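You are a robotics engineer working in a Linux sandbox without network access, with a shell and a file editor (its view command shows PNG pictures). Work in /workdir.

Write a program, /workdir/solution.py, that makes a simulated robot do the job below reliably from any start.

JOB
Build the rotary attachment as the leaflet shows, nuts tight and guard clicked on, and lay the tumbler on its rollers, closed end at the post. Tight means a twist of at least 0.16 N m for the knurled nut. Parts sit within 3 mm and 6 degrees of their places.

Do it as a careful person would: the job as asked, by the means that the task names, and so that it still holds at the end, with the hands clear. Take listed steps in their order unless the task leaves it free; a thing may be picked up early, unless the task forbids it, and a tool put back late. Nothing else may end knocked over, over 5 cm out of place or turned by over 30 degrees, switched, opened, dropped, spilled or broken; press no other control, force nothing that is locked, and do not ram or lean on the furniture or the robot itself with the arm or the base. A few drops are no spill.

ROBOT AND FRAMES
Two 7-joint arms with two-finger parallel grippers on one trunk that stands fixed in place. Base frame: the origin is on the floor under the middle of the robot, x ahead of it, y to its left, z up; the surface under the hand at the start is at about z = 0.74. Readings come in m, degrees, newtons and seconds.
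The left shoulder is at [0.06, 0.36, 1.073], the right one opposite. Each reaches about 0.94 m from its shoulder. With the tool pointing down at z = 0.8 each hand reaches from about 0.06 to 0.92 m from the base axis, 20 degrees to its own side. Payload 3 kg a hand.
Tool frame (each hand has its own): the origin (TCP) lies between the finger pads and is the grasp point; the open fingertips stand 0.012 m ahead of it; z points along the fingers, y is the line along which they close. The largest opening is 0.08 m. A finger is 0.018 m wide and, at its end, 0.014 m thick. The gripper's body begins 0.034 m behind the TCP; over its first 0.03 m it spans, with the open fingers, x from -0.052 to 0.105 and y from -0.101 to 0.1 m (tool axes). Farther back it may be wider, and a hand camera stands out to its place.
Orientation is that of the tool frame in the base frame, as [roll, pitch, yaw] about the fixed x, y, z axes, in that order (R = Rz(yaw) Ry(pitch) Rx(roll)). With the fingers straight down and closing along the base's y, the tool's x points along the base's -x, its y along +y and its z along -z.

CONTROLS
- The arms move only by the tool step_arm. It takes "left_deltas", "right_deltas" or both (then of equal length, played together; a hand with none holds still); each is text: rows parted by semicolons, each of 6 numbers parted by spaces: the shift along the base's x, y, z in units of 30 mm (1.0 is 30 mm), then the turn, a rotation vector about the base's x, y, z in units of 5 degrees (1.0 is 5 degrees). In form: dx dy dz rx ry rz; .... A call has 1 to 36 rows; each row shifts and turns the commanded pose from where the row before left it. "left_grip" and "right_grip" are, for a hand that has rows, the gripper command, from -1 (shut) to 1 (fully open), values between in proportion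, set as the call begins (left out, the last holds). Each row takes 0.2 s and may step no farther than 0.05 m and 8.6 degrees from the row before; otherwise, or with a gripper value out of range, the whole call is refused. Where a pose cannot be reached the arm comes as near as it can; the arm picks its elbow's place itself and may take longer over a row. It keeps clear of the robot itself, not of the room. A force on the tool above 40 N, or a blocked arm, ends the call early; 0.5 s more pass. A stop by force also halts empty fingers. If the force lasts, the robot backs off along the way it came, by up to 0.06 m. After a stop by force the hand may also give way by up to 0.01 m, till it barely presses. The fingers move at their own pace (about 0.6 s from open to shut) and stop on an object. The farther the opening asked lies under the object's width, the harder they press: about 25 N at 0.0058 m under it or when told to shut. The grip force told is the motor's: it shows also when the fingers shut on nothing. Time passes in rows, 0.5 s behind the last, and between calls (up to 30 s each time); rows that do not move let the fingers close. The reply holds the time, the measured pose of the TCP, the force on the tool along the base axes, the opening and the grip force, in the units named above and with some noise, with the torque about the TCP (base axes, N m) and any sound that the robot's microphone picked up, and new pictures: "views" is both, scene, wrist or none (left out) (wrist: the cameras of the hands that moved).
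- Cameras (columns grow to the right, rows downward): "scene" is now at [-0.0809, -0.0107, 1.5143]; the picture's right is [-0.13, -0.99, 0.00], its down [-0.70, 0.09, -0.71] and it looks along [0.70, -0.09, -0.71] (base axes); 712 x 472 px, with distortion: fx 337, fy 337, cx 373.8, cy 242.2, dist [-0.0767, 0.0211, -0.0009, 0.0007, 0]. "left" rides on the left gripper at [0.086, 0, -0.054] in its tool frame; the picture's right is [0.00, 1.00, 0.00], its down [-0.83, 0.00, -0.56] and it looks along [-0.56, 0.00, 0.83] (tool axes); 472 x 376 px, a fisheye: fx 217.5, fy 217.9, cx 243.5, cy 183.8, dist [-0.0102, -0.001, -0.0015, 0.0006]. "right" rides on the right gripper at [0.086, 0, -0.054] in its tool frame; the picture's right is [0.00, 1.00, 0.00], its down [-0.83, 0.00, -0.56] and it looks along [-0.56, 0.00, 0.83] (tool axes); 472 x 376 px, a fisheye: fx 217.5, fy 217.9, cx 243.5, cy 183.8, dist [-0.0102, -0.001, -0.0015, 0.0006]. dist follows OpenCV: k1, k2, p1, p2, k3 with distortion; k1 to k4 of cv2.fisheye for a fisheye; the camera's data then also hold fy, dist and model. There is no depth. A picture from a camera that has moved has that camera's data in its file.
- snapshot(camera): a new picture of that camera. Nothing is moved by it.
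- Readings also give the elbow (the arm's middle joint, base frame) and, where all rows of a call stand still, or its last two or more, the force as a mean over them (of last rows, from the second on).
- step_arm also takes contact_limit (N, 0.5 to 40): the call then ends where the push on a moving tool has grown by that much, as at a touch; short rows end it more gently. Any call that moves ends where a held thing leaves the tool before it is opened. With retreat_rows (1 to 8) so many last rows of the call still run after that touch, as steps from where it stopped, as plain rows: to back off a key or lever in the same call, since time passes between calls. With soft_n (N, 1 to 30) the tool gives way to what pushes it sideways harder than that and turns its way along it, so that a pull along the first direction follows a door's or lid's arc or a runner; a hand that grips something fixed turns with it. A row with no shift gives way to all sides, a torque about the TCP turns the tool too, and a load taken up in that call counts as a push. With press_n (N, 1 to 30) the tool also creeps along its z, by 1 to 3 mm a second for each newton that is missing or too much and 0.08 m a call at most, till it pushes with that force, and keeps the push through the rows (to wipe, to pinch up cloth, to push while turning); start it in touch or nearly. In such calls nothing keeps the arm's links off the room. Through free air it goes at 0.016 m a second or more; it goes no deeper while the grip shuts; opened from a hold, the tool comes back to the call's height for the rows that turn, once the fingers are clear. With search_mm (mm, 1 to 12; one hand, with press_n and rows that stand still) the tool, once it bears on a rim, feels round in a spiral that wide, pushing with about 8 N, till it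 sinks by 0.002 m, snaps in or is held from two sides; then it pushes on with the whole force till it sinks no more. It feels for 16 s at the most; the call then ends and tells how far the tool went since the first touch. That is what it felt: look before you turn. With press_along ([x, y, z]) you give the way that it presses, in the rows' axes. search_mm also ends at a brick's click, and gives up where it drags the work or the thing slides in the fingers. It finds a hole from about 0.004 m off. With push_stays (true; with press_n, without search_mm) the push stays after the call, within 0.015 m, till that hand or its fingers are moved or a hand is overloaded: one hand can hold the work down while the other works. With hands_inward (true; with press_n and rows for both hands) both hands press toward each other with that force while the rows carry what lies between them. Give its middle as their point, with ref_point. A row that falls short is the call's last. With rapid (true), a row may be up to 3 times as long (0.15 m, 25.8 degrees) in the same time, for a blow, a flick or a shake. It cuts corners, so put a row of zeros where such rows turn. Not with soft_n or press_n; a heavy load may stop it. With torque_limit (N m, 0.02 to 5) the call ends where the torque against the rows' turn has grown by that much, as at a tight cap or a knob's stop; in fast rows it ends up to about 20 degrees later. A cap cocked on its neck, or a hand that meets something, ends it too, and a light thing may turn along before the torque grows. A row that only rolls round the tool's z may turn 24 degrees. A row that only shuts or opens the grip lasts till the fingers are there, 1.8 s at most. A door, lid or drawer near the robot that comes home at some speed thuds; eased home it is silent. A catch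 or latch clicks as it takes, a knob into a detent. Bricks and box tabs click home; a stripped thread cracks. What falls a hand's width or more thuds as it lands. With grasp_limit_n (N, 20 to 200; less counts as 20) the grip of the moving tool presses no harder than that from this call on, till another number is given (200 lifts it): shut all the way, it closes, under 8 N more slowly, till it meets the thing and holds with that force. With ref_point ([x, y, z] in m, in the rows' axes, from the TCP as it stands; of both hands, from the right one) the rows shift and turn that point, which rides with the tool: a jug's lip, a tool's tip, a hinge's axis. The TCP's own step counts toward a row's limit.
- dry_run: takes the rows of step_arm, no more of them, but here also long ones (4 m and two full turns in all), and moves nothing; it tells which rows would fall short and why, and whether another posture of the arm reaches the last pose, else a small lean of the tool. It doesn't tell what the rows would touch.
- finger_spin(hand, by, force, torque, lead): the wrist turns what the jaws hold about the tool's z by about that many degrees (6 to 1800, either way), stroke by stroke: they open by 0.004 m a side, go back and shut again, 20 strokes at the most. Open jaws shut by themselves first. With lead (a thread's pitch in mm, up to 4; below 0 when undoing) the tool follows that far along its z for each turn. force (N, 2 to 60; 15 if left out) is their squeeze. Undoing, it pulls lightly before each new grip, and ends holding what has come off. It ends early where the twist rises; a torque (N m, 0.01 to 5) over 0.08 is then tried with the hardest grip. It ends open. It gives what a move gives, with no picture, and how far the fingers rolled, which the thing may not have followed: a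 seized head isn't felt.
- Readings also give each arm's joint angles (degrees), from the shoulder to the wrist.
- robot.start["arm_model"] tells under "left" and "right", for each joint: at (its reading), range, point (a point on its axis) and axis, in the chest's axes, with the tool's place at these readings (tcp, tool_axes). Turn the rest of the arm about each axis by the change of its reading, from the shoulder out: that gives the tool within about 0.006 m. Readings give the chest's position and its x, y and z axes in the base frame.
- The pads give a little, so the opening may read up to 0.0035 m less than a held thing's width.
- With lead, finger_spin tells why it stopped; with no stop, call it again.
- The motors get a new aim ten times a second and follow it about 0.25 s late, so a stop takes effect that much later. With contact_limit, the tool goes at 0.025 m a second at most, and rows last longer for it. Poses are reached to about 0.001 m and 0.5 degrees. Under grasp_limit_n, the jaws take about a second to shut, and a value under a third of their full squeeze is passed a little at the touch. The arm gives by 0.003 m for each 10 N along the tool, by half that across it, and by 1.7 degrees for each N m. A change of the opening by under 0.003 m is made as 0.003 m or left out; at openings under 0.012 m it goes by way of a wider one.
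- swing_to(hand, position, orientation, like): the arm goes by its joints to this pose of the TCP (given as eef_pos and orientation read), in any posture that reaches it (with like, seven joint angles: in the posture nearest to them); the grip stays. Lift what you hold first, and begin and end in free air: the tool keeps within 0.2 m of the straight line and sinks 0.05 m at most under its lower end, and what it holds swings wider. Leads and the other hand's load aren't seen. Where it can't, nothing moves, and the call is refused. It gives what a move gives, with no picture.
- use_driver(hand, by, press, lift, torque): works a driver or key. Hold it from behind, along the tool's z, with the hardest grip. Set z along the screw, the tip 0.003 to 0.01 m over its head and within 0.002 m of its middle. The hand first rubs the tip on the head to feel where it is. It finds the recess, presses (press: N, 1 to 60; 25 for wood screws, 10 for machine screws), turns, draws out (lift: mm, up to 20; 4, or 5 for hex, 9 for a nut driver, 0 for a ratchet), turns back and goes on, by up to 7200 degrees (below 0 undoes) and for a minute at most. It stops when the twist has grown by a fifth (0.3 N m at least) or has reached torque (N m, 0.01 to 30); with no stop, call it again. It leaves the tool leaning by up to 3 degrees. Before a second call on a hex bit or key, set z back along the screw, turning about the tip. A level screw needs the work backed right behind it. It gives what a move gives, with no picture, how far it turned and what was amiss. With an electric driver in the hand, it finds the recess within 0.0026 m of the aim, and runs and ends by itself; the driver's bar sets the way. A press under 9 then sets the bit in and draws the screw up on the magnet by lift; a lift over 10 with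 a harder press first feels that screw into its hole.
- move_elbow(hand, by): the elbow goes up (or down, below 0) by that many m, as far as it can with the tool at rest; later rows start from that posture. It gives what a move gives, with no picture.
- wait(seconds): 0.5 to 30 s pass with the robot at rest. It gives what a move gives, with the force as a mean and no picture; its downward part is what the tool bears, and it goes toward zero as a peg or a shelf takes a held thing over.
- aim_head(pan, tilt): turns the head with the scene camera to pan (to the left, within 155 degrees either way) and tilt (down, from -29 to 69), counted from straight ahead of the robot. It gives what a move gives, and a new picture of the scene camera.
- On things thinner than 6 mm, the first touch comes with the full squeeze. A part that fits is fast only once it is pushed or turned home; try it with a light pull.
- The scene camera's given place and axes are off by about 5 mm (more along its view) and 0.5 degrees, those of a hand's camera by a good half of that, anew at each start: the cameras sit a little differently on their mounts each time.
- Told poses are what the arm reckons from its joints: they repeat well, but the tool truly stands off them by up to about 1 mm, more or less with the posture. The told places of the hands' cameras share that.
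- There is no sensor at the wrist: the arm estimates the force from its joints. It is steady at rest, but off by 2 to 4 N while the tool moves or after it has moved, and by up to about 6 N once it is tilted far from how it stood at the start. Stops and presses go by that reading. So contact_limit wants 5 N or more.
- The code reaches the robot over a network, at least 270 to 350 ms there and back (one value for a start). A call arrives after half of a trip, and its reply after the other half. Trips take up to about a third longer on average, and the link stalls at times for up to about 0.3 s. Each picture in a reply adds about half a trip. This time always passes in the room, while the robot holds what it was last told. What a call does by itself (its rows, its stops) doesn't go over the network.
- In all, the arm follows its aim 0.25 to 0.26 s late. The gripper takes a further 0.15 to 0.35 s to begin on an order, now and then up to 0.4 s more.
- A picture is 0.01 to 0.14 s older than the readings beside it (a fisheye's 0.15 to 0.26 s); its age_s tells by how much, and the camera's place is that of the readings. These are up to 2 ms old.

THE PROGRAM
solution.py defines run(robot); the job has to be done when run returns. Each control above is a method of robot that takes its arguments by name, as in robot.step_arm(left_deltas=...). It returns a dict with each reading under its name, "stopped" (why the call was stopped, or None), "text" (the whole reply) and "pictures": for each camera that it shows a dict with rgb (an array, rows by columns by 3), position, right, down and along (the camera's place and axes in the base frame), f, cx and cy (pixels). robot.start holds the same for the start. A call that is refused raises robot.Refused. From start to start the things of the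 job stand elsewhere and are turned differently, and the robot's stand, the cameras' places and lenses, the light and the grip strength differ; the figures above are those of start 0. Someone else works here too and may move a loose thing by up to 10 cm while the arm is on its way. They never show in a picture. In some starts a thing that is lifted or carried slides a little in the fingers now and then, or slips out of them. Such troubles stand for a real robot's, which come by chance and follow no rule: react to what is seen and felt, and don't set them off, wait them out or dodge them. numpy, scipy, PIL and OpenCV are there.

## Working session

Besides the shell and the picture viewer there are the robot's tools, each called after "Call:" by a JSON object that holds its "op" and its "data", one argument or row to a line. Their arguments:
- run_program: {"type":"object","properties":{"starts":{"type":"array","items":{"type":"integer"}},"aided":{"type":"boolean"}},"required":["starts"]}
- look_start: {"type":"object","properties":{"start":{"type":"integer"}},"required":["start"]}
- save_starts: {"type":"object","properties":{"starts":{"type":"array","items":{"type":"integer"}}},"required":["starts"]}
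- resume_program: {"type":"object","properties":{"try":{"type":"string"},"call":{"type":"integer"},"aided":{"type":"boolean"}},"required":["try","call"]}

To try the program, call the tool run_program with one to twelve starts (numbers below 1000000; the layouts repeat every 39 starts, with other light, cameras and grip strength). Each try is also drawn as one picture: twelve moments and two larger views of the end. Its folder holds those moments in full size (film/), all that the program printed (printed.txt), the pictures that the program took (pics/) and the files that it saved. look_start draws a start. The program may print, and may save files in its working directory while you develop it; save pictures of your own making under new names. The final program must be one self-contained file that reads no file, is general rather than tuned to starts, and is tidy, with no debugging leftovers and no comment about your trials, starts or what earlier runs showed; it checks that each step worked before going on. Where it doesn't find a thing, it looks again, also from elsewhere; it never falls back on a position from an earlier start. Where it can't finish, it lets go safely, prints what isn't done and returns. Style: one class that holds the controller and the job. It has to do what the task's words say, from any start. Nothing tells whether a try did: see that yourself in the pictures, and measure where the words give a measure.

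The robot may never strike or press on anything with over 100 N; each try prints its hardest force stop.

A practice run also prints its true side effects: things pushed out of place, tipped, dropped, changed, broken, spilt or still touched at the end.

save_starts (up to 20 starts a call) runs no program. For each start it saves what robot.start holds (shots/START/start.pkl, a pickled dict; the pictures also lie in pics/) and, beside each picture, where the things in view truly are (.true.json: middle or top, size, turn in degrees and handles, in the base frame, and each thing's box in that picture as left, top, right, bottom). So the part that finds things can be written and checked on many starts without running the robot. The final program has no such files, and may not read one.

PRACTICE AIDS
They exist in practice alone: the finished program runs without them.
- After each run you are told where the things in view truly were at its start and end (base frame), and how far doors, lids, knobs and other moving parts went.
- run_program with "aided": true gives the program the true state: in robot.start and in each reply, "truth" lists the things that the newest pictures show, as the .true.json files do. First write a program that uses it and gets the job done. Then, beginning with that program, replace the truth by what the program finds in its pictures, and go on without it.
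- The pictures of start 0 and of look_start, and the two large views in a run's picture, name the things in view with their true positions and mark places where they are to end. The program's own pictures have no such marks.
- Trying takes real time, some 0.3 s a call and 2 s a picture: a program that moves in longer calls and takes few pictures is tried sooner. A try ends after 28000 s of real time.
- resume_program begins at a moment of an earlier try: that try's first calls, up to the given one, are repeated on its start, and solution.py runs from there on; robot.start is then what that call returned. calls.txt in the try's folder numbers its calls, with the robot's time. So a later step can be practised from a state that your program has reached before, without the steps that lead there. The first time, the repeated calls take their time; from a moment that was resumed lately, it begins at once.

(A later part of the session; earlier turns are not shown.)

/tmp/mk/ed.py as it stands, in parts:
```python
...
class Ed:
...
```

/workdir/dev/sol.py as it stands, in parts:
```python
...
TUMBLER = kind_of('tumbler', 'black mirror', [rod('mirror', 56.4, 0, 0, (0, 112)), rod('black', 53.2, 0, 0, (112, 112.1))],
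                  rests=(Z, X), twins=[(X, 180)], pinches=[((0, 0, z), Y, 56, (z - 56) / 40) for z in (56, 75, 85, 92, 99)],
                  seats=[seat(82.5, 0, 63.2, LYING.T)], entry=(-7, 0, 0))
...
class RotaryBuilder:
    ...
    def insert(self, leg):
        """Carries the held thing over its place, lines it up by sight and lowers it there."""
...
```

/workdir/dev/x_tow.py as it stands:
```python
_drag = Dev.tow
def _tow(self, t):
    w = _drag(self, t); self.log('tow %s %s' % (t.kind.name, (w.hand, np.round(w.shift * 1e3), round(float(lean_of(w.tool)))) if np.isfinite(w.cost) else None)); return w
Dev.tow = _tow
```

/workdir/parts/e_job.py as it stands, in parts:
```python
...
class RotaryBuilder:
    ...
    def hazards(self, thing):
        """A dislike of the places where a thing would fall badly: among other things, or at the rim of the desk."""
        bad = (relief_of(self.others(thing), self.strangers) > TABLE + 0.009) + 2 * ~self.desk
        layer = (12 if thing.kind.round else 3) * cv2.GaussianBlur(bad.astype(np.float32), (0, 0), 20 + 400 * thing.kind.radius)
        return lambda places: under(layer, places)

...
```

```bash
cd /workdir; python - <<'E'
import sys; sys.path.insert(0,'/workdir/dev')
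from ed import Ed
with Ed('parts/e_job.py') as R:
    R("HOP_COST * (1 + (kind is TUMBLER))","HOP_COST")
E
./build.sh go "$(cat dev/x_tow.py)"; cd dev; export OMP_NUM_THREADS=1; python mock.py 1 3 16 > /tmp/m1.txt & python mock.py 2 45 7 > /tmp/m2.txt; wait; python mk.py /tmp/m1.txt /tmp/m2.txt; python -m pyflakes sol.py 2>/dev/null | head; cp -r ../parts parts_027
```

```text
L3 d1 s0 cpu135 calls200 t522 FAIL ['DROP(bar up[0.0, 0.0, 1.0] [848, -12, 759])'] TOW(none 0s) TOW(none 0s) TOW(none 0s) TOW(none 0s) TOW(none 0s) TOW(none 0s) TOW(none 0s) TOW(none 0s) TOW(none 0s) TOW(none 0s) TOW(none 0s) TOW(none 0s) TOW(none 0s) TOW(none 0s) ['no hand had room for the keeper bar', 'Not done: keeper bar not in place, knurl']
L16 d1 s0 cpu103 calls77 t206 FAIL ['DROP(block up[1.0, 0.0, 0.0] [838, 3, 761])'] TOW(l14 [-140.   -0.] 1s) ['Not done: bearing block not in place, be']
File "/workdir/dev/mock.py", line 113, in trial FAIL []  []
try: b.work() FAIL []  []
~~~~~~^^ FAIL []  []
File "/workdir/dev/sol.py", line 2320, in work FAIL []  []
self.build() FAIL []  []
~~~~~~~~~~^^ FAIL []  []
File "/workdir/dev/sol.py", line 2300, in build FAIL []  []
if not self.occupant(kind, seat) and not FAIL []  []
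~~~~~~~~~~~~^^^^^^^^^^^^^^^^^^^^^^^^^^^^^^^^^^^^ FAIL []  []
File "/workdir/dev/sol.py", line 2176, in persist FAIL []  []
if step(): FAIL []  []
~~~~^^ FAIL []  []
File "/workdir/dev/sol.py", line 2300, in <lambda> FAIL []  []
if not self.occupant(kind, seat) and not FAIL []  []
~~~~~~~~~~^^^^^^^^^^^^ FAIL []  []
File "/workdir/dev/sol.py", line 2190, in mount FAIL []  []
self.drag(leg.thing if np.isfinite(leg.cost) else stuck[self.setbacks % FAIL []  []
~~~~~~~~~^^^^^^^^^^^^^^^^^^^^^^^^^^^^^^^^^^^^^^^^^^^^^^^^^^^^^^^^^^^^^^^^^^^^^^^^^^^ FAIL []  []
File "/workdir/dev/sol.py", line 2072, in drag FAIL []  []
self.play(way.hand, path, press_n=7, press_along=[0, 0, -1], FAIL []  []
~~~~~~~~~^^^^^^^^^^^^^^^^^^^^^^^^^^^^^^^^^^^^^^^^^^^^^^^^^^^^^^^^^^^^^^ FAIL []  []
File "/workdir/dev/sol.py", line 1399, in play FAIL []  []
self.reply = self.robot.step_arm(**options) FAIL []  ['']
~~~~~~~~~~~~~~~~~~~^^^^^^^^^^^ FAIL []  []
File "/workdir/dev/mock.py", line 31, in step_arm FAIL []  []
assert set(o)<={h+'_deltas',h+'_grip','views','rapid','contact_limit','torque_limit'},o FAIL []  []
^^^^^^^^^^^^^^^^^^^^^^^^^^^^^^^^^^^^^^^^^^^^^^^^^^^^^^^^^^^^^^^^^^^^^^^^^^^^^^ FAIL []  []
AssertionError: {'press_n': 7, 'press_along': [0, 0, FAIL []  []
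 FAIL []  []
L6 ok; L7 d2 s0 cpu52 calls142 t415 FAIL ['DROP(bar up[0.0, 0.0, 1.0] [729, 66, 745])'] TOW(l0 [-25. -43.] 1s) ['Not done: keeper bar not in place, knurl']
File "/workdir/dev/mock.py", line 113, in trial FAIL []  []
try: b.work() FAIL []  []
~~~~~~^^ FAIL []  []
File "/workdir/dev/sol.py", line 2320, in work FAIL []  []
self.build() FAIL []  []
~~~~~~~~~~^^ FAIL []  []
File "/workdir/dev/sol.py", line 2300, in build FAIL []  []
if not self.occupant(kind, seat) and not FAIL []  []
~~~~~~~~~~~~^^^^^^^^^^^^^^^^^^^^^^^^^^^^^^^^^^^^ FAIL []  []
File "/workdir/dev/sol.py", line 2176, in persist FAIL []  []
if step(): FAIL []  []
~~~~^^ FAIL []  []
File "/workdir/dev/sol.py", line 2300, in <lambda> FAIL []  []
if not self.occupant(kind, seat) and not FAIL []  []
~~~~~~~~~~^^^^^^^^^^^^ FAIL []  []
File "/workdir/dev/sol.py", line 2190, in mount FAIL []  []
self.drag(leg.thing if np.isfinite(leg.cost) else stuck[self.setbacks % FAIL []  []
~~~~~~~~~^^^^^^^^^^^^^^^^^^^^^^^^^^^^^^^^^^^^^^^^^^^^^^^^^^^^^^^^^^^^^^^^^^^^^^^^^^^ FAIL []  []
File "/workdir/dev/sol.py", line 2072, in drag FAIL []  []
self.play(way.hand, path, press_n=7, press_along=[0, 0, -1], FAIL []  []
~~~~~~~~~^^^^^^^^^^^^^^^^^^^^^^^^^^^^^^^^^^^^^^^^^^^^^^^^^^^^^^^^^^^^^^ FAIL []  []
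File "/workdir/dev/sol.py", line 1399, in play FAIL []  []
self.reply = self.robot.step_arm(**options) FAIL []  ['']
~~~~~~~~~~~~~~~~~~~^^^^^^^^^^^ FAIL []  []
File "/workdir/dev/mock.py", line 31, in step_arm FAIL []  []
assert set(o)<={h+'_deltas',h+'_grip','views','rapid','contact_limit','torque_limit'},o FAIL []  []
^^^^^^^^^^^^^^^^^^^^^^^^^^^^^^^^^^^^^^^^^^^^^^^^^^^^^^^^^^^^^^^^^^^^^^^^^^^^^^ FAIL []  []
AssertionError: {'press_n': 7, 'press_along': [0, 0, FAIL []  []
 FAIL []  []
```

```bash
cd /workdir/dev; sed -i "s/'contact_limit','torque_limit'},o/'contact_limit','torque_limit','press_n','press_along','soft_n'},o/" mock.py; export OMP_NUM_THREADS=1; (nohup python mock.py 2 $(seq 39 77) > /tmp/md1.txt 2>&1 &); (nohup python mock.py 2 $(seq 78 116) > /tmp/md2.txt 2>&1 &); sleep 2; echo started
```

```text
started
```

Call:
{"op": "run_program", "data": {
  "starts": [184,185,186,187,188,189,190,191,192,193,194,195],
  "aided": true
}}

```text
start 184: the program ran to its end; ended at 1022 s after 372 calls; force stops 0; side effects: none; picture: runs/027_start184/film.png
truly, at the start (base frame, m): rotary base middle [0.805, 0.069, 0.776], turned -89.0 degrees; bearing block middle [0.63, 0.282, 0.757], turned 56.0 degrees; bearing block middle [0.67, 0.405, 0.757], turned 115.0 degrees; bearing block middle [0.582, 0.298, 0.757], turned 170.0 degrees; bearing block middle [0.728, 0.27, 0.757], turned 151.0 degrees; stepper motor middle [0.832, 0.342, 0.763], turned 142.0 degrees; drive roller middle [0.732, -0.201, 0.763], turned -90.0 degrees; drive roller middle [0.732, -0.259, 0.763], turned -90.0 degrees; keeper bar middle [0.643, 0.202, 0.758], turned -92.0 degrees; keeper bar middle [0.645, 0.15, 0.758], turned -90.0 degrees; stop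 post middle [0.645, -0.01, 0.793], turned 0.0 degrees; steel tumbler middle [0.749, -0.128, 0.796], turned -23.0 degrees; knurled nut middle [0.676, 0.086, 0.752], turned -88.0 degrees; knurled nut middle [0.624, 0.063, 0.752], turned 115.0 degrees; gear guard middle [0.625, -0.106, 0.767], turned -176.0 degrees; dropper bottle middle [0.555, -0.42, 0.784], turned -90.0 degrees
truly, at the end (base frame, m): rotary base middle [0.804, 0.069, 0.776], turned -89.0 degrees; bearing block middle [0.779, 0.123, 0.771], turned 91.0 degrees; bearing block middle [0.782, -0.049, 0.771], turned 91.0 degrees; bearing block middle [0.83, -0.049, 0.771], turned 91.0 degrees; bearing block middle [0.826, 0.123, 0.771], turned -89.0 degrees; stepper motor middle [0.801, 0.172, 0.777], turned -88.0 degrees; drive roller middle [0.828, 0.044, 0.784], turned -179.0 degrees; drive roller middle [0.78, 0.045, 0.784], turned -179.0 degrees; keeper bar middle [0.806, -0.049, 0.794], turned -89.0 degrees; keeper bar middle [0.802, 0.123, 0.794], turned -89.0 degrees; stop post middle [0.805, -0.022, 0.802], turned -29.0 degrees; steel tumbler middle [0.804, 0.042, 0.817], turned -178.0 degrees; knurled nut middle [0.802, 0.123, 0.806], turned -158.0 degrees; knurled nut middle [0.806, -0.049, 0.806], turned 90.0 degrees; gear guard middle [0.802, 0.148, 0.781], turned -88.0 degrees; lens brush middle [0.555, -0.5, 0.791], turned -90.0 degrees
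372 The attachment is built and the tumbler lies on its rollers.
end 372 calls 1021.3 s; cpu 75

start 185: the program did not end by itself; ended at 182 s after 48 calls; force stops 0; side effects: none; picture: runs/027_start185/film.png
truly, at the start (base frame, m): rotary base middle [0.747, 0.011, 0.776], turned -88.0 degrees; bearing block middle [0.816, 0.272, 0.757], turned -9.0 degrees; bearing block middle [0.76, 0.241, 0.757], turned 156.0 degrees; bearing block middle [0.568, 0.231, 0.757], turned 41.0 degrees; bearing block middle [0.619, 0.25, 0.757], turned -148.0 degrees; stepper motor middle [0.691, 0.222, 0.763], turned 176.0 degrees; drive roller middle [0.682, -0.301, 0.763], turned -90.0 degrees; drive roller middle [0.682, -0.359, 0.763], turned -90.0 degrees; keeper bar middle [0.594, 0.109, 0.758], turned -96.0 degrees; keeper bar middle [0.597, 0.051, 0.758], turned -89.0 degrees; stop post middle [0.595, -0.11, 0.793], turned 0.0 degrees; steel tumbler middle [0.759, -0.211, 0.796], turned -22.0 degrees; knurled nut middle [0.553, -0.038, 0.752], turned -30.0 degrees; knurled nut middle [0.631, -0.044, 0.752], turned 80.0 degrees; gear guard middle [0.629, -0.172, 0.767], turned -77.0 degrees; small thumb nut middle [0.693, 0.36, 0.764], turned 0.0 degrees
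truly, at the end (base frame, m): rotary base middle [0.747, 0.011, 0.776], turned -88.0 degrees; bearing block middle [0.816, 0.272, 0.757], turned -9.0 degrees; bearing block middle [0.769, 0.066, 0.771], turned -87.0 degrees; bearing block middle [0.568, 0.231, 0.757], turned 41.0 degrees; bearing block middle [0.721, 0.064, 0.771], turned 92.0 degrees; stepper motor middle [0.691, 0.222, 0.763], turned 176.0 degrees; drive roller middle [0.682, -0.301, 0.763], turned -90.0 degrees; drive roller middle [0.682, -0.359, 0.763], turned -90.0 degrees; keeper bar middle [0.594, 0.109, 0.758], turned -96.0 degrees; keeper bar middle [0.597, 0.051, 0.758], turned -89.0 degrees; stop post middle [0.595, -0.11, 0.793], turned 0.0 degrees; steel tumbler middle [0.759, -0.211, 0.796], turned -22.0 degrees; knurled nut middle [0.553, -0.038, 0.752], turned -30.0 degrees; knurled nut middle [0.631, -0.044, 0.752], turned 80.0 degrees; gear guard middle [0.629, -0.172, 0.767], turned -77.0 degrees; dropper bottle middle [0.505, -0.52, 0.784], turned -90.0 degrees
14 the bearing block slipped out of the fingers

start 186: the program ran to its end; ended at 863 s after 347 calls; force stops 0; side effects: none; picture: runs/027_start186/film.png
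truly, at the start (base frame, m): rotary base middle [0.735, 0.117, 0.776], turned -90.0 degrees; bearing block middle [0.586, 0.313, 0.757], turned -9.0 degrees; bearing block middle [0.674, 0.375, 0.757], turned -79.0 degrees; bearing block middle [0.607, 0.418, 0.757], turned -46.0 degrees; bearing block middle [0.863, 0.431, 0.757], turned 77.0 degrees; stepper motor middle [0.769, 0.349, 0.763], turned -58.0 degrees; drive roller middle [0.682, -0.151, 0.763], turned -90.0 degrees; drive roller middle [0.682, -0.209, 0.763], turned -90.0 degrees; keeper bar middle [0.595, 0.25, 0.758], turned -90.0 degrees; keeper bar middle [0.595, 0.2, 0.758], turned -90.0 degrees; stop post middle [0.595, 0.04, 0.793], turned 0.0 degrees; steel tumbler middle [0.786, -0.082, 0.796], turned 162.0 degrees; knurled nut middle [0.592, 0.132, 0.752], turned 28.0 degrees; knurled nut middle [0.638, 0.109, 0.752], turned -61.0 degrees; gear guard middle [0.588, -0.055, 0.767], turned 7.0 degrees; gripper finger middle [0.595, 0.51, 0.764], turned 8.0 degrees
truly, at the end (base frame, m): rotary base middle [0.734, 0.117, 0.776], turned -90.0 degrees; bearing block middle [0.71, 0.171, 0.771], turned 90.0 degrees; bearing block middle [0.758, -0.001, 0.771], turned -90.0 degrees; bearing block middle [0.709, -0.001, 0.771], turned 90.0 degrees; stepper motor middle [0.735, 0.221, 0.777], turned -91.0 degrees; drive roller middle [0.758, 0.095, 0.784], turned -180.0 degrees; drive roller middle [0.709, 0.093, 0.784], turned 180.0 degrees; keeper bar middle [0.733, -0.001, 0.794], turned -90.0 degrees; keeper bar middle [0.735, 0.172, 0.794], turned -90.0 degrees; stop post middle [0.734, 0.026, 0.802], turned 0.0 degrees; steel tumbler middle [0.734, 0.089, 0.816], turned 178.0 degrees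; knurled nut middle [0.734, -0.001, 0.806], turned 62.0 degrees; knurled nut middle [0.734, 0.171, 0.806], turned -176.0 degrees; gear guard middle [0.734, 0.197, 0.781], turned 90.0 degrees; lens brush middle [0.505, -0.45, 0.791], turned -90.0 degrees; dropper bottle middle [0.505, -0.37, 0.784], turned -90.0 degrees
347 The attachment is built and the tumbler lies on its rollers.
end 347 calls 863.1 s; cpu 68

start 187: the program ran to its end; ended at 902 s after 321 calls; force stops 0; side effects: none; picture: runs/027_start187/film.png
truly, at the start (base frame, m): rotary base middle [0.753, 0.004, 0.776], turned -90.0 degrees; bearing block middle [0.788, 0.259, 0.757], turned -130.0 degrees; bearing block middle [0.557, 0.198, 0.757], turned -128.0 degrees; bearing block middle [0.566, 0.261, 0.757], turned 50.0 degrees; bearing block middle [0.539, -0.037, 0.757], turned 171.0 degrees; stepper motor middle [0.666, 0.222, 0.763], turned -111.0 degrees; drive roller middle [0.682, -0.301, 0.763], turned -90.0 degrees; drive roller middle [0.682, -0.359, 0.763], turned -90.0 degrees; keeper bar middle [0.597, 0.087, 0.758], turned -89.0 degrees; keeper bar middle [0.595, 0.05, 0.758], turned -90.0 degrees; stop post middle [0.595, -0.11, 0.793], turned 0.0 degrees; steel tumbler middle [0.616, -0.19, 0.796], turned -7.0 degrees; knurled nut middle [0.526, 0.034, 0.747], turned -85.0 degrees; knurled nut middle [0.609, 0.01, 0.752], turned 23.0 degrees; gear guard middle [0.537, -0.276, 0.767], turned 2.0 degrees; gripper finger middle [0.595, 0.36, 0.764], turned 8.0 degrees
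truly, at the end (base frame, m): rotary base middle [0.752, 0.004, 0.776], turned -90.0 degrees; bearing block middle [0.776, -0.114, 0.771], turned 90.0 degrees; bearing block middle [0.729, -0.114, 0.771], turned -90.0 degrees; bearing block middle [0.729, 0.058, 0.771], turned -90.0 degrees; stepper motor middle [0.752, 0.107, 0.777], turned -90.0 degrees; drive roller middle [0.776, -0.02, 0.784], turned -180.0 degrees; drive roller middle [0.728, -0.018, 0.784], turned -180.0 degrees; keeper bar middle [0.753, 0.058, 0.794], turned -90.0 degrees; keeper bar middle [0.752, -0.114, 0.794], turned -90.0 degrees; stop post middle [0.752, -0.086, 0.802], turned 14.0 degrees; steel tumbler middle [0.752, -0.023, 0.817], turned -180.0 degrees; knurled nut middle [0.753, -0.114, 0.806], turned 29.0 degrees; knurled nut middle [0.752, 0.058, 0.806], turned 104.0 degrees; gear guard middle [0.752, 0.083, 0.781], turned -90.0 degrees; dropper bottle middle [0.505, -0.52, 0.784], turned -90.0 degrees; lens brush middle [0.505, -0.6, 0.791], turned -90.0 degrees
321 The attachment is built and the tumbler lies on its rollers.
end 321 calls 901.7 s; cpu 73

start 188: the program ran to its end; ended at 1042 s after 343 calls; force stops 0; side effects: none; picture: runs/027_start188/film.png
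truly, at the start (base frame, m): rotary base middle [0.785, 0.017, 0.776], turned -90.0 degrees; bearing block middle [0.632, 0.284, 0.757], turned -161.0 degrees; bearing block middle [0.931, 0.333, 0.757], turned -3.0 degrees; bearing block middle [0.68, 0.209, 0.757], turned 17.0 degrees; bearing block middle [0.851, 0.221, 0.757], turned -111.0 degrees; stepper motor middle [0.753, 0.231, 0.763], turned -19.0 degrees; drive roller middle [0.732, -0.251, 0.763], turned -90.0 degrees; drive roller middle [0.732, -0.309, 0.763], turned -90.0 degrees; keeper bar middle [0.646, 0.147, 0.758], turned -101.0 degrees; keeper bar middle [0.645, 0.1, 0.758], turned -90.0 degrees; stop post middle [0.645, -0.06, 0.793], turned 0.0 degrees; steel tumbler middle [0.813, -0.178, 0.796], turned 91.0 degrees; knurled nut middle [0.609, 0.052, 0.752], turned 52.0 degrees; knurled nut middle [0.629, 0.005, 0.752], turned 143.0 degrees; gear guard middle [0.637, -0.142, 0.767], turned -110.0 degrees; dropper bottle middle [0.555, -0.47, 0.784], turned -90.0 degrees
truly, at the end (base frame, m): rotary base middle [0.784, 0.017, 0.776], turned -90.0 degrees; bearing block middle [0.809, -0.1, 0.771], turned 92.0 degrees; bearing block middle [0.761, -0.101, 0.771], turned 89.0 degrees; bearing block middle [0.759, 0.072, 0.771], turned 90.0 degrees; bearing block middle [0.808, 0.071, 0.771], turned -90.0 degrees; stepper motor middle [0.784, 0.122, 0.777], turned -90.0 degrees; drive roller middle [0.808, -0.007, 0.784], turned -180.0 degrees; drive roller middle [0.76, -0.007, 0.784], turned -180.0 degrees; keeper bar middle [0.785, -0.1, 0.794], turned -89.0 degrees; keeper bar middle [0.784, 0.072, 0.794], turned -90.0 degrees; stop post middle [0.785, -0.073, 0.802], turned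 16.0 degrees; steel tumbler middle [0.784, -0.009, 0.817], turned -180.0 degrees; knurled nut middle [0.785, -0.101, 0.806], turned -31.0 degrees; knurled nut middle [0.784, 0.071, 0.806], turned 124.0 degrees; gear guard middle [0.783, 0.097, 0.781], turned -90.0 degrees; dropper bottle middle [0.555, -0.47, 0.784], turned -90.0 degrees
343 The attachment is built and the tumbler lies on its rollers.
end 343 calls 1041.6 s; cpu 133

start 189: the program ran to its end; ended at 883 s after 318 calls; force stops 0; side effects: none; picture: runs/027_start189/film.png
truly, at the start (base frame, m): rotary base middle [0.743, 0.184, 0.776], turned -93.0 degrees; bearing block middle [0.683, 0.403, 0.757], turned 98.0 degrees; bearing block middle [0.598, 0.44, 0.757], turned 120.0 degrees; bearing block middle [0.555, 0.505, 0.757], turned 52.0 degrees; bearing block middle [0.723, 0.46, 0.757], turned -89.0 degrees; stepper motor middle [0.888, 0.452, 0.763], turned -27.0 degrees; drive roller middle [0.682, -0.101, 0.763], turned -90.0 degrees; drive roller middle [0.682, -0.159, 0.763], turned -90.0 degrees; keeper bar middle [0.593, 0.298, 0.758], turned -94.0 degrees; keeper bar middle [0.595, 0.25, 0.758], turned -90.0 degrees; stop post middle [0.595, 0.09, 0.793], turned 0.0 degrees; steel tumbler middle [0.715, -0.018, 0.796], turned 15.0 degrees; knurled nut middle [0.638, 0.14, 0.752], turned -3.0 degrees; knurled nut middle [0.58, 0.178, 0.752], turned 75.0 degrees; gear guard middle [0.604, -0.003, 0.767], turned 97.0 degrees; gripper finger middle [0.595, 0.56, 0.764], turned 8.0 degrees
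truly, at the end (base frame, m): rotary base middle [0.741, 0.184, 0.776], turned -93.0 degrees; bearing block middle [0.721, 0.239, 0.771], turned 87.0 degrees; bearing block middle [0.759, 0.065, 0.771], turned -94.0 degrees; bearing block middle [0.71, 0.067, 0.771], turned 86.0 degrees; stepper motor middle [0.748, 0.288, 0.777], turned -93.0 degrees; drive roller middle [0.764, 0.158, 0.784], turned 177.0 degrees; drive roller middle [0.716, 0.16, 0.784], turned 176.0 degrees; keeper bar middle [0.735, 0.066, 0.794], turned -94.0 degrees; keeper bar middle [0.745, 0.237, 0.794], turned -93.0 degrees; stop post middle [0.736, 0.094, 0.802], turned 27.0 degrees; steel tumbler middle [0.74, 0.158, 0.817], turned -3.0 degrees; knurled nut middle [0.744, 0.238, 0.806], turned -60.0 degrees; knurled nut middle [0.735, 0.066, 0.806], turned 18.0 degrees; gear guard middle [0.746, 0.263, 0.781], turned 87.0 degrees; lens brush middle [0.505, -0.4, 0.791], turned -90.0 degrees; dropper bottle middle [0.505, -0.32, 0.784], turned -90.0 degrees
193 the fingers did not close on the knurled nut as they should
198 the knurled nut is not where it was; looking for it
318 The attachment is built and the tumbler lies on its rollers.
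end 318 calls 882.5 s; cpu 83

start 190: the program ran to its end; ended at 1259 s after 453 calls; force stops 0; side effects: none; picture: runs/027_start190/film.png
truly, at the start (base frame, m): rotary base middle [0.821, 0.11, 0.776], turned -92.0 degrees; bearing block middle [0.769, 0.462, 0.757], turned 85.0 degrees; bearing block middle [0.703, 0.295, 0.757], turned 88.0 degrees; bearing block middle [0.669, 0.369, 0.757], turned -176.0 degrees; bearing block middle [0.81, 0.371, 0.757], turned -77.0 degrees; stepper motor middle [0.891, 0.429, 0.763], turned -82.0 degrees; drive roller middle [0.782, -0.151, 0.763], turned -90.0 degrees; drive roller middle [0.782, -0.209, 0.763], turned -90.0 degrees; keeper bar middle [0.697, 0.25, 0.758], turned -93.0 degrees; keeper bar middle [0.695, 0.2, 0.758], turned -90.0 degrees; stop post middle [0.695, 0.04, 0.793], turned 0.0 degrees; steel tumbler middle [0.837, -0.086, 0.796], turned 8.0 degrees; knurled nut middle [0.662, 0.148, 0.752], turned 30.0 degrees; knurled nut middle [0.676, 0.084, 0.752], turned 89.0 degrees; gear guard middle [0.691, -0.085, 0.767], turned -74.0 degrees; dropper bottle middle [0.605, -0.37, 0.784], turned -90.0 degrees
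truly, at the end (base frame, m): rotary base middle [0.821, 0.109, 0.776], turned -92.0 degrees; bearing block middle [0.794, -0.008, 0.771], turned 88.0 degrees; bearing block middle [0.841, -0.01, 0.771], turned 88.0 degrees; bearing block middle [0.799, 0.164, 0.771], turned -92.0 degrees; stepper motor middle [0.824, 0.213, 0.777], turned -92.0 degrees; drive roller middle [0.844, 0.085, 0.784], turned 178.0 degrees; drive roller middle [0.797, 0.087, 0.784], turned 178.0 degrees; keeper bar middle [0.817, -0.008, 0.794], turned -92.0 degrees; keeper bar middle [0.822, 0.163, 0.794], turned -92.0 degrees; stop post middle [0.818, 0.019, 0.802], turned 42.0 degrees; steel tumbler middle [0.82, 0.083, 0.817], turned 178.0 degrees; knurled nut middle [0.822, 0.163, 0.806], turned 0.0 degrees; knurled nut middle [0.817, -0.009, 0.806], turned 40.0 degrees; gear guard middle [0.823, 0.189, 0.781], turned -92.0 degrees; lens brush middle [0.605, -0.45, 0.791], turned -90.0 degrees; dropper bottle middle [0.605, -0.37, 0.784], turned -90.0 degrees
100 the hand has no room to bring the roller home as it is held
453 The attachment is built and the tumbler lies on its rollers.
end 453 calls 1258.9 s; cpu 147

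start 191: the program ran to its end; ended at 986 s after 380 calls; force stops 0; side effects: none; picture: runs/027_start191/film.png
truly, at the start (base frame, m): rotary base middle [0.785, 0.017, 0.776], turned -90.0 degrees; bearing block middle [0.756, 0.22, 0.757], turned -119.0 degrees; bearing block middle [0.62, 0.216, 0.757], turned -41.0 degrees; bearing block middle [0.715, 0.32, 0.757], turned 84.0 degrees; bearing block middle [0.66, 0.269, 0.757], turned -6.0 degrees; stepper motor middle [0.841, 0.223, 0.763], turned -9.0 degrees; drive roller middle [0.732, -0.251, 0.763], turned -90.0 degrees; drive roller middle [0.732, -0.309, 0.763], turned -90.0 degrees; keeper bar middle [0.643, 0.154, 0.758], turned -87.0 degrees; keeper bar middle [0.645, 0.1, 0.758], turned -90.0 degrees; stop post middle [0.645, -0.06, 0.793], turned 0.0 degrees; steel tumbler middle [0.809, -0.177, 0.796], turned -123.0 degrees; knurled nut middle [0.68, 0.061, 0.752], turned 59.0 degrees; knurled nut middle [0.635, 0.001, 0.752], turned 129.0 degrees; gear guard middle [0.601, -0.167, 0.767], turned -149.0 degrees; gripper finger middle [0.645, 0.41, 0.764], turned 8.0 degrees
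truly, at the end (base frame, m): rotary base middle [0.783, 0.017, 0.776], turned -90.0 degrees; bearing block middle [0.806, 0.071, 0.771], turned -89.0 degrees; bearing block middle [0.759, 0.071, 0.771], turned 90.0 degrees; bearing block middle [0.76, -0.101, 0.771], turned -89.0 degrees; bearing block middle [0.808, -0.101, 0.771], turned 90.0 degrees; stepper motor middle [0.783, 0.121, 0.777], turned -90.0 degrees; drive roller middle [0.807, -0.009, 0.784], turned -180.0 degrees; drive roller middle [0.759, -0.005, 0.784], turned -179.0 degrees; keeper bar middle [0.784, -0.101, 0.794], turned -90.0 degrees; keeper bar middle [0.783, 0.071, 0.794], turned -90.0 degrees; stop post middle [0.784, -0.073, 0.802], turned 15.0 degrees; steel tumbler middle [0.783, -0.01, 0.817], turned 1.0 degrees; knurled nut middle [0.783, 0.071, 0.806], turned -10.0 degrees; knurled nut middle [0.784, -0.101, 0.806], turned -61.0 degrees; gear guard middle [0.783, 0.096, 0.781], turned -89.0 degrees; dropper bottle middle [0.555, -0.47, 0.784], turned -90.0 degrees
380 The attachment is built and the tumbler lies on its rollers.
end 380 calls 986.0 s; cpu 71

start 192: the program ran to its end; ended at 1050 s after 336 calls; force stops 0; side effects: none; picture: runs/027_start192/film.png
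truly, at the start (base frame, m): rotary base middle [0.743, -0.029, 0.776], turned -95.0 degrees; bearing block middle [0.754, 0.222, 0.757], turned 161.0 degrees; bearing block middle [0.589, 0.233, 0.757], turned 160.0 degrees; bearing block middle [0.644, 0.281, 0.757], turned -132.0 degrees; bearing block middle [0.805, 0.254, 0.757], turned 168.0 degrees; stepper motor middle [0.666, 0.199, 0.763], turned 123.0 degrees; drive roller middle [0.682, -0.301, 0.763], turned -90.0 degrees; drive roller middle [0.682, -0.359, 0.763], turned -90.0 degrees; keeper bar middle [0.595, 0.1, 0.758], turned -90.0 degrees; keeper bar middle [0.595, 0.05, 0.758], turned -90.0 degrees; stop post middle [0.595, -0.11, 0.793], turned 0.0 degrees; steel tumbler middle [0.758, -0.237, 0.796], turned -3.0 degrees; knurled nut middle [0.658, -0.025, 0.751], turned 88.0 degrees; knurled nut middle [0.556, 0.005, 0.752], turned -85.0 degrees; gear guard middle [0.609, -0.186, 0.767], turned 142.0 degrees; gripper finger middle [0.595, 0.36, 0.764], turned 8.0 degrees
truly, at the end (base frame, m): rotary base middle [0.741, -0.029, 0.776], turned -95.0 degrees; bearing block middle [0.755, -0.149, 0.771], turned 85.0 degrees; bearing block middle [0.708, -0.145, 0.771], turned 85.0 degrees; bearing block middle [0.722, 0.027, 0.771], turned 85.0 degrees; stepper motor middle [0.75, 0.075, 0.777], turned -95.0 degrees; drive roller middle [0.763, -0.056, 0.784], turned 175.0 degrees; drive roller middle [0.715, -0.051, 0.784], turned 175.0 degrees; keeper bar middle [0.731, -0.147, 0.794], turned -95.0 degrees; keeper bar middle [0.746, 0.025, 0.794], turned -95.0 degrees; stop post middle [0.734, -0.118, 0.802], turned -35.0 degrees; steel tumbler middle [0.739, -0.055, 0.817], turned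 -5.0 degrees; knurled nut middle [0.731, -0.146, 0.806], turned 144.0 degrees; knurled nut middle [0.746, 0.025, 0.806], turned -65.0 degrees; gear guard middle [0.748, 0.051, 0.781], turned 86.0 degrees; dropper bottle middle [0.505, -0.52, 0.784], turned -90.0 degrees; lens brush middle [0.505, -0.6, 0.791], turned -90.0 degrees
336 The attachment is built and the tumbler lies on its rollers.
end 336 calls 1049.9 s; cpu 164

start 193: the program ran to its end; ended at 1627 s after 596 calls; force stops 0; side effects: none; picture: runs/027_start193/film.png
truly, at the start (base frame, m): rotary base middle [0.848, 0.064, 0.776], turned -94.0 degrees; bearing block middle [0.783, 0.377, 0.757], turned 75.0 degrees; bearing block middle [0.928, 0.313, 0.757], turned 75.0 degrees; bearing block middle [0.679, 0.281, 0.757], turned -63.0 degrees; bearing block middle [0.724, 0.379, 0.757], turned 58.0 degrees; stepper motor middle [0.756, 0.276, 0.763], turned 89.0 degrees; drive roller middle [0.782, -0.201, 0.763], turned -90.0 degrees; drive roller middle [0.782, -0.259, 0.763], turned -90.0 degrees; keeper bar middle [0.695, 0.2, 0.758], turned -90.0 degrees; keeper bar middle [0.694, 0.135, 0.758], turned -89.0 degrees; stop post middle [0.695, -0.01, 0.793], turned 0.0 degrees; steel tumbler middle [0.791, -0.129, 0.796], turned 10.0 degrees; knurled nut middle [0.634, 0.079, 0.747], turned 56.0 degrees; knurled nut middle [0.692, 0.073, 0.752], turned -1.0 degrees; gear guard middle [0.713, -0.092, 0.767], turned 163.0 degrees; dropper bottle middle [0.605, -0.42, 0.784], turned -90.0 degrees
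truly, at the end (base frame, m): rotary base middle [0.844, 0.065, 0.776], turned -93.0 degrees; bearing block middle [0.814, -0.052, 0.771], turned 88.0 degrees; bearing block middle [0.823, 0.12, 0.771], turned 87.0 degrees; bearing block middle [0.862, -0.054, 0.771], turned -92.0 degrees; stepper motor middle [0.849, 0.168, 0.777], turned -93.0 degrees; drive roller middle [0.819, 0.042, 0.784], turned 177.0 degrees; drive roller middle [0.867, 0.038, 0.784], turned 177.0 degrees; keeper bar middle [0.838, -0.053, 0.794], turned -92.0 degrees; keeper bar middle [0.846, 0.119, 0.794], turned -93.0 degrees; stop post middle [0.839, -0.026, 0.802], turned 12.0 degrees; steel tumbler middle [0.843, 0.037, 0.817], turned 177.0 degrees; knurled nut middle [0.838, -0.053, 0.806], turned 9.0 degrees; knurled nut middle [0.846, 0.119, 0.806], turned 15.0 degrees; gear guard middle [0.847, 0.144, 0.781], turned -93.0 degrees; lens brush middle [0.605, -0.5, 0.791], turned -90.0 degrees; dropper bottle middle [0.605, -0.42, 0.784], turned -90.0 degrees
23 the bearing block slipped out of the fingers
191 the knurled nut slipped out of the fingers
560 the guard did not click
596 The attachment is built and the tumbler lies on its rollers.
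end 596 calls 1627.0 s; cpu 172

start 194: the program ran to its end; ended at 855 s after 313 calls; force stops 0; side effects: none; picture: runs/027_start194/film.png
truly, at the start (base frame, m): rotary base middle [0.743, 0.07, 0.776], turned -88.0 degrees; bearing block middle [0.557, 0.297, 0.757], turned 38.0 degrees; bearing block middle [0.555, 0.397, 0.757], turned 180.0 degrees; bearing block middle [0.754, 0.329, 0.757], turned -32.0 degrees; bearing block middle [0.686, 0.257, 0.757], turned -6.0 degrees; stepper motor middle [0.911, 0.353, 0.763], turned 137.0 degrees; drive roller middle [0.682, -0.201, 0.763], turned -90.0 degrees; drive roller middle [0.682, -0.259, 0.763], turned -90.0 degrees; keeper bar middle [0.595, 0.2, 0.758], turned -90.0 degrees; keeper bar middle [0.597, 0.153, 0.758], turned -89.0 degrees; stop post middle [0.595, -0.01, 0.793], turned 0.0 degrees; steel tumbler middle [0.632, -0.132, 0.796], turned 27.0 degrees; knurled nut middle [0.598, 0.113, 0.752], turned -149.0 degrees; knurled nut middle [0.649, 0.071, 0.748], turned 88.0 degrees; gear guard middle [0.527, -0.037, 0.767], turned -176.0 degrees; swab tube middle [0.585, -0.42, 0.786], turned -90.0 degrees
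truly, at the end (base frame, m): rotary base middle [0.741, 0.071, 0.776], turned -89.0 degrees; bearing block middle [0.767, -0.047, 0.771], turned 91.0 degrees; bearing block middle [0.719, -0.048, 0.771], turned 91.0 degrees; bearing block middle [0.715, 0.124, 0.771], turned -89.0 degrees; bearing block middle [0.763, 0.125, 0.771], turned 92.0 degrees; stepper motor middle [0.739, 0.175, 0.777], turned -89.0 degrees; drive roller middle [0.765, 0.045, 0.784], turned -179.0 degrees; drive roller middle [0.716, 0.046, 0.784], turned -179.0 degrees; keeper bar middle [0.74, 0.125, 0.794], turned -89.0 degrees; keeper bar middle [0.743, -0.047, 0.794], turned 91.0 degrees; stop post middle [0.743, -0.021, 0.802], turned 34.0 degrees; steel tumbler middle [0.741, 0.042, 0.816], turned -179.0 degrees; knurled nut middle [0.739, 0.125, 0.806], turned -64.0 degrees; knurled nut middle [0.743, -0.047, 0.806], turned -22.0 degrees; gear guard middle [0.739, 0.15, 0.781], turned -89.0 degrees; lens brush middle [0.505, -0.5, 0.791], turned -90.0 degrees
313 The attachment is built and the tumbler lies on its rollers.
end 313 calls 854.4 s; cpu 83

start 195: the program ran to its end; ended at 1194 s after 434 calls; force stops 0; side effects: none; picture: runs/027_start195/film.png
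truly, at the start (base frame, m): rotary base middle [0.756, -0.031, 0.776], turned -86.0 degrees; bearing block middle [0.753, 0.145, 0.757], turned 77.0 degrees; bearing block middle [0.656, 0.171, 0.757], turned 151.0 degrees; bearing block middle [0.66, 0.276, 0.757], turned -53.0 degrees; bearing block middle [0.843, 0.292, 0.757], turned -27.0 degrees; stepper motor middle [0.76, 0.247, 0.763], turned -71.0 degrees; drive roller middle [0.682, -0.301, 0.763], turned -90.0 degrees; drive roller middle [0.682, -0.359, 0.763], turned -90.0 degrees; keeper bar middle [0.595, 0.1, 0.758], turned -90.0 degrees; keeper bar middle [0.592, 0.036, 0.758], turned -92.0 degrees; stop post middle [0.595, -0.11, 0.793], turned 0.0 degrees; steel tumbler middle [0.739, -0.234, 0.796], turned -13.0 degrees; knurled nut middle [0.554, -0.023, 0.752], turned -52.0 degrees; knurled nut middle [0.532, -0.092, 0.751], turned -94.0 degrees; gear guard middle [0.633, -0.196, 0.767], turned 31.0 degrees; gripper finger middle [0.595, 0.36, 0.764], turned 8.0 degrees
truly, at the end (base frame, m): rotary base middle [0.755, -0.031, 0.776], turned -87.0 degrees; bearing block middle [0.728, 0.021, 0.771], turned 94.0 degrees; bearing block middle [0.786, -0.147, 0.771], turned -87.0 degrees; bearing block middle [0.737, -0.15, 0.771], turned -85.0 degrees; stepper motor middle [0.749, 0.072, 0.777], turned -86.0 degrees; drive roller middle [0.78, -0.052, 0.784], turned -177.0 degrees; drive roller middle [0.732, -0.057, 0.784], turned -177.0 degrees; keeper bar middle [0.761, -0.149, 0.794], turned 94.0 degrees; keeper bar middle [0.752, 0.023, 0.794], turned -87.0 degrees; stop post middle [0.76, -0.121, 0.802], turned 18.0 degrees; steel tumbler middle [0.756, -0.058, 0.816], turned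 3.0 degrees; knurled nut middle [0.751, 0.023, 0.806], turned -31.0 degrees; knurled nut middle [0.761, -0.149, 0.806], turned 6.0 degrees; gear guard middle [0.75, 0.048, 0.781], turned -87.0 degrees; dropper bottle middle [0.505, -0.52, 0.784], turned -90.0 degrees; lens brush middle [0.505, -0.6, 0.791], turned -90.0 degrees
167 the keeper bar does not go in
207 the keeper bar does not go in
434 The attachment is built and the tumbler lies on its rollers.
end 434 calls 1193.9 s; cpu 119
```

```bash
cd /workdir; cat runs/027_start185/printed.txt | tail -5; tail -8 runs/027_start185/trace.txt | cut -c1-170; tail -3 runs/027_start185/calls.txt | cut -c1-200; ls -la --time-style=full-iso runs/027_start185 runs/027_start186| cut -c25-; dmesg 2>/dev/null | tail -5; free -m; cat /sys/fs/cgroup/memory.events 2>/dev/null; cat /sys/fs/cgroup/memory.peak /sys/fs/cgroup/memory.max 2>/dev/null; wc -l /tmp/md?.txt; pgrep -fa python
```

```text
14 the bearing block slipped out of the fingers
  39  156.9 * bearing block: done
  39  156.9 take bearing block left final cost 1.2 leans [8, 7] tight 0
  40  160.9   see1(True moved 0.1 0) bearing block q0.80 [619 250 758] err [-0.5  0.4  0.6] yaw 32.1/-148.0 tilt 0.0/0
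  44  172.6   held(slid [-0.4 -0.1  0. ] 0.0) bearing block q0.84 [720  66 839] err [0.2 0.8 0.7] yaw -87.9/92.0 tilt 0.3/0
  44  172.6   base(True moved [1.6 0.6] 0.07) base q0.79 [748  11 778] err [0.8 0.5 1.8] yaw -88.0/-88.0 tilt 0.1/0
  48  181.2   base(True moved [-0.3 -0.6] 0.04) base q0.77 [748  11 778] err [ 0.5 -0.1  2. ] yaw -88.0/-88.0 tilt 0.1/0
  48  181.2   sits(True off 1.7) bearing block q0.64 [721  65 770] err [-0.   0.6 -1. ] yaw -87.9/92.0 tilt 0.6/0
  48  181.2 * bearing block: done
46 177.8 s step_arm
47 179.2 s step_arm
48 181.2 s step_arm


nt    4096 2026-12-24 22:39:33.304857005 +0000 .
nt    4096 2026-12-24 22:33:47.676840481 +0000 ..
nt     923 1970-01-01 00:00:00.000000000 +0000 calls.txt
nt    4096 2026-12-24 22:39:32.972856989 +0000 film
nt 1473542 1970-01-01 00:00:00.000000000 +0000 film.png
nt 8193555 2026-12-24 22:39:06.872855741 +0000 log.pkl
nt    4096 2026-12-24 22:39:06.839540024 +0000 pics
nt      48 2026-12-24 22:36:13.756890852 +0000 printed.txt
nt  135947 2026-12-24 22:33:46.006697297 +0000 solution.py
nt    5062 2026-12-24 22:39:07.145292240 +0000 trace.txt



nt     4096 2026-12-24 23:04:36.244928855 +0000 .
nt     4096 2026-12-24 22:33:47.676840481 +0000 ..
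nt     7162 1970-01-01 00:00:00.000000000 +0000 calls.txt
nt     4096 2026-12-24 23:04:35.068928798 +0000 film
nt  1383438 1970-01-01 00:00:00.000000000 +0000 film.png
nt 32439142 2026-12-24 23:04:10.182164156 +0000 log.pkl
nt    12288 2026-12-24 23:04:07.190050908 +0000 pics
nt       95 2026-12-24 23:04:10.192927609 +0000 printed.txt
nt   135947 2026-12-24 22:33:16.481175970 +0000 solution.py
nt    18435 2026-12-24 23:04:10.188927609 +0000 trace.txt
               total        used        free      shared  buff/cache   available
Mem:            3984         731        2813          13         678        3253
Swap:              0           0           0
   19 /tmp/md1.txt
   30 /tmp/md2.txt
   49 total
```

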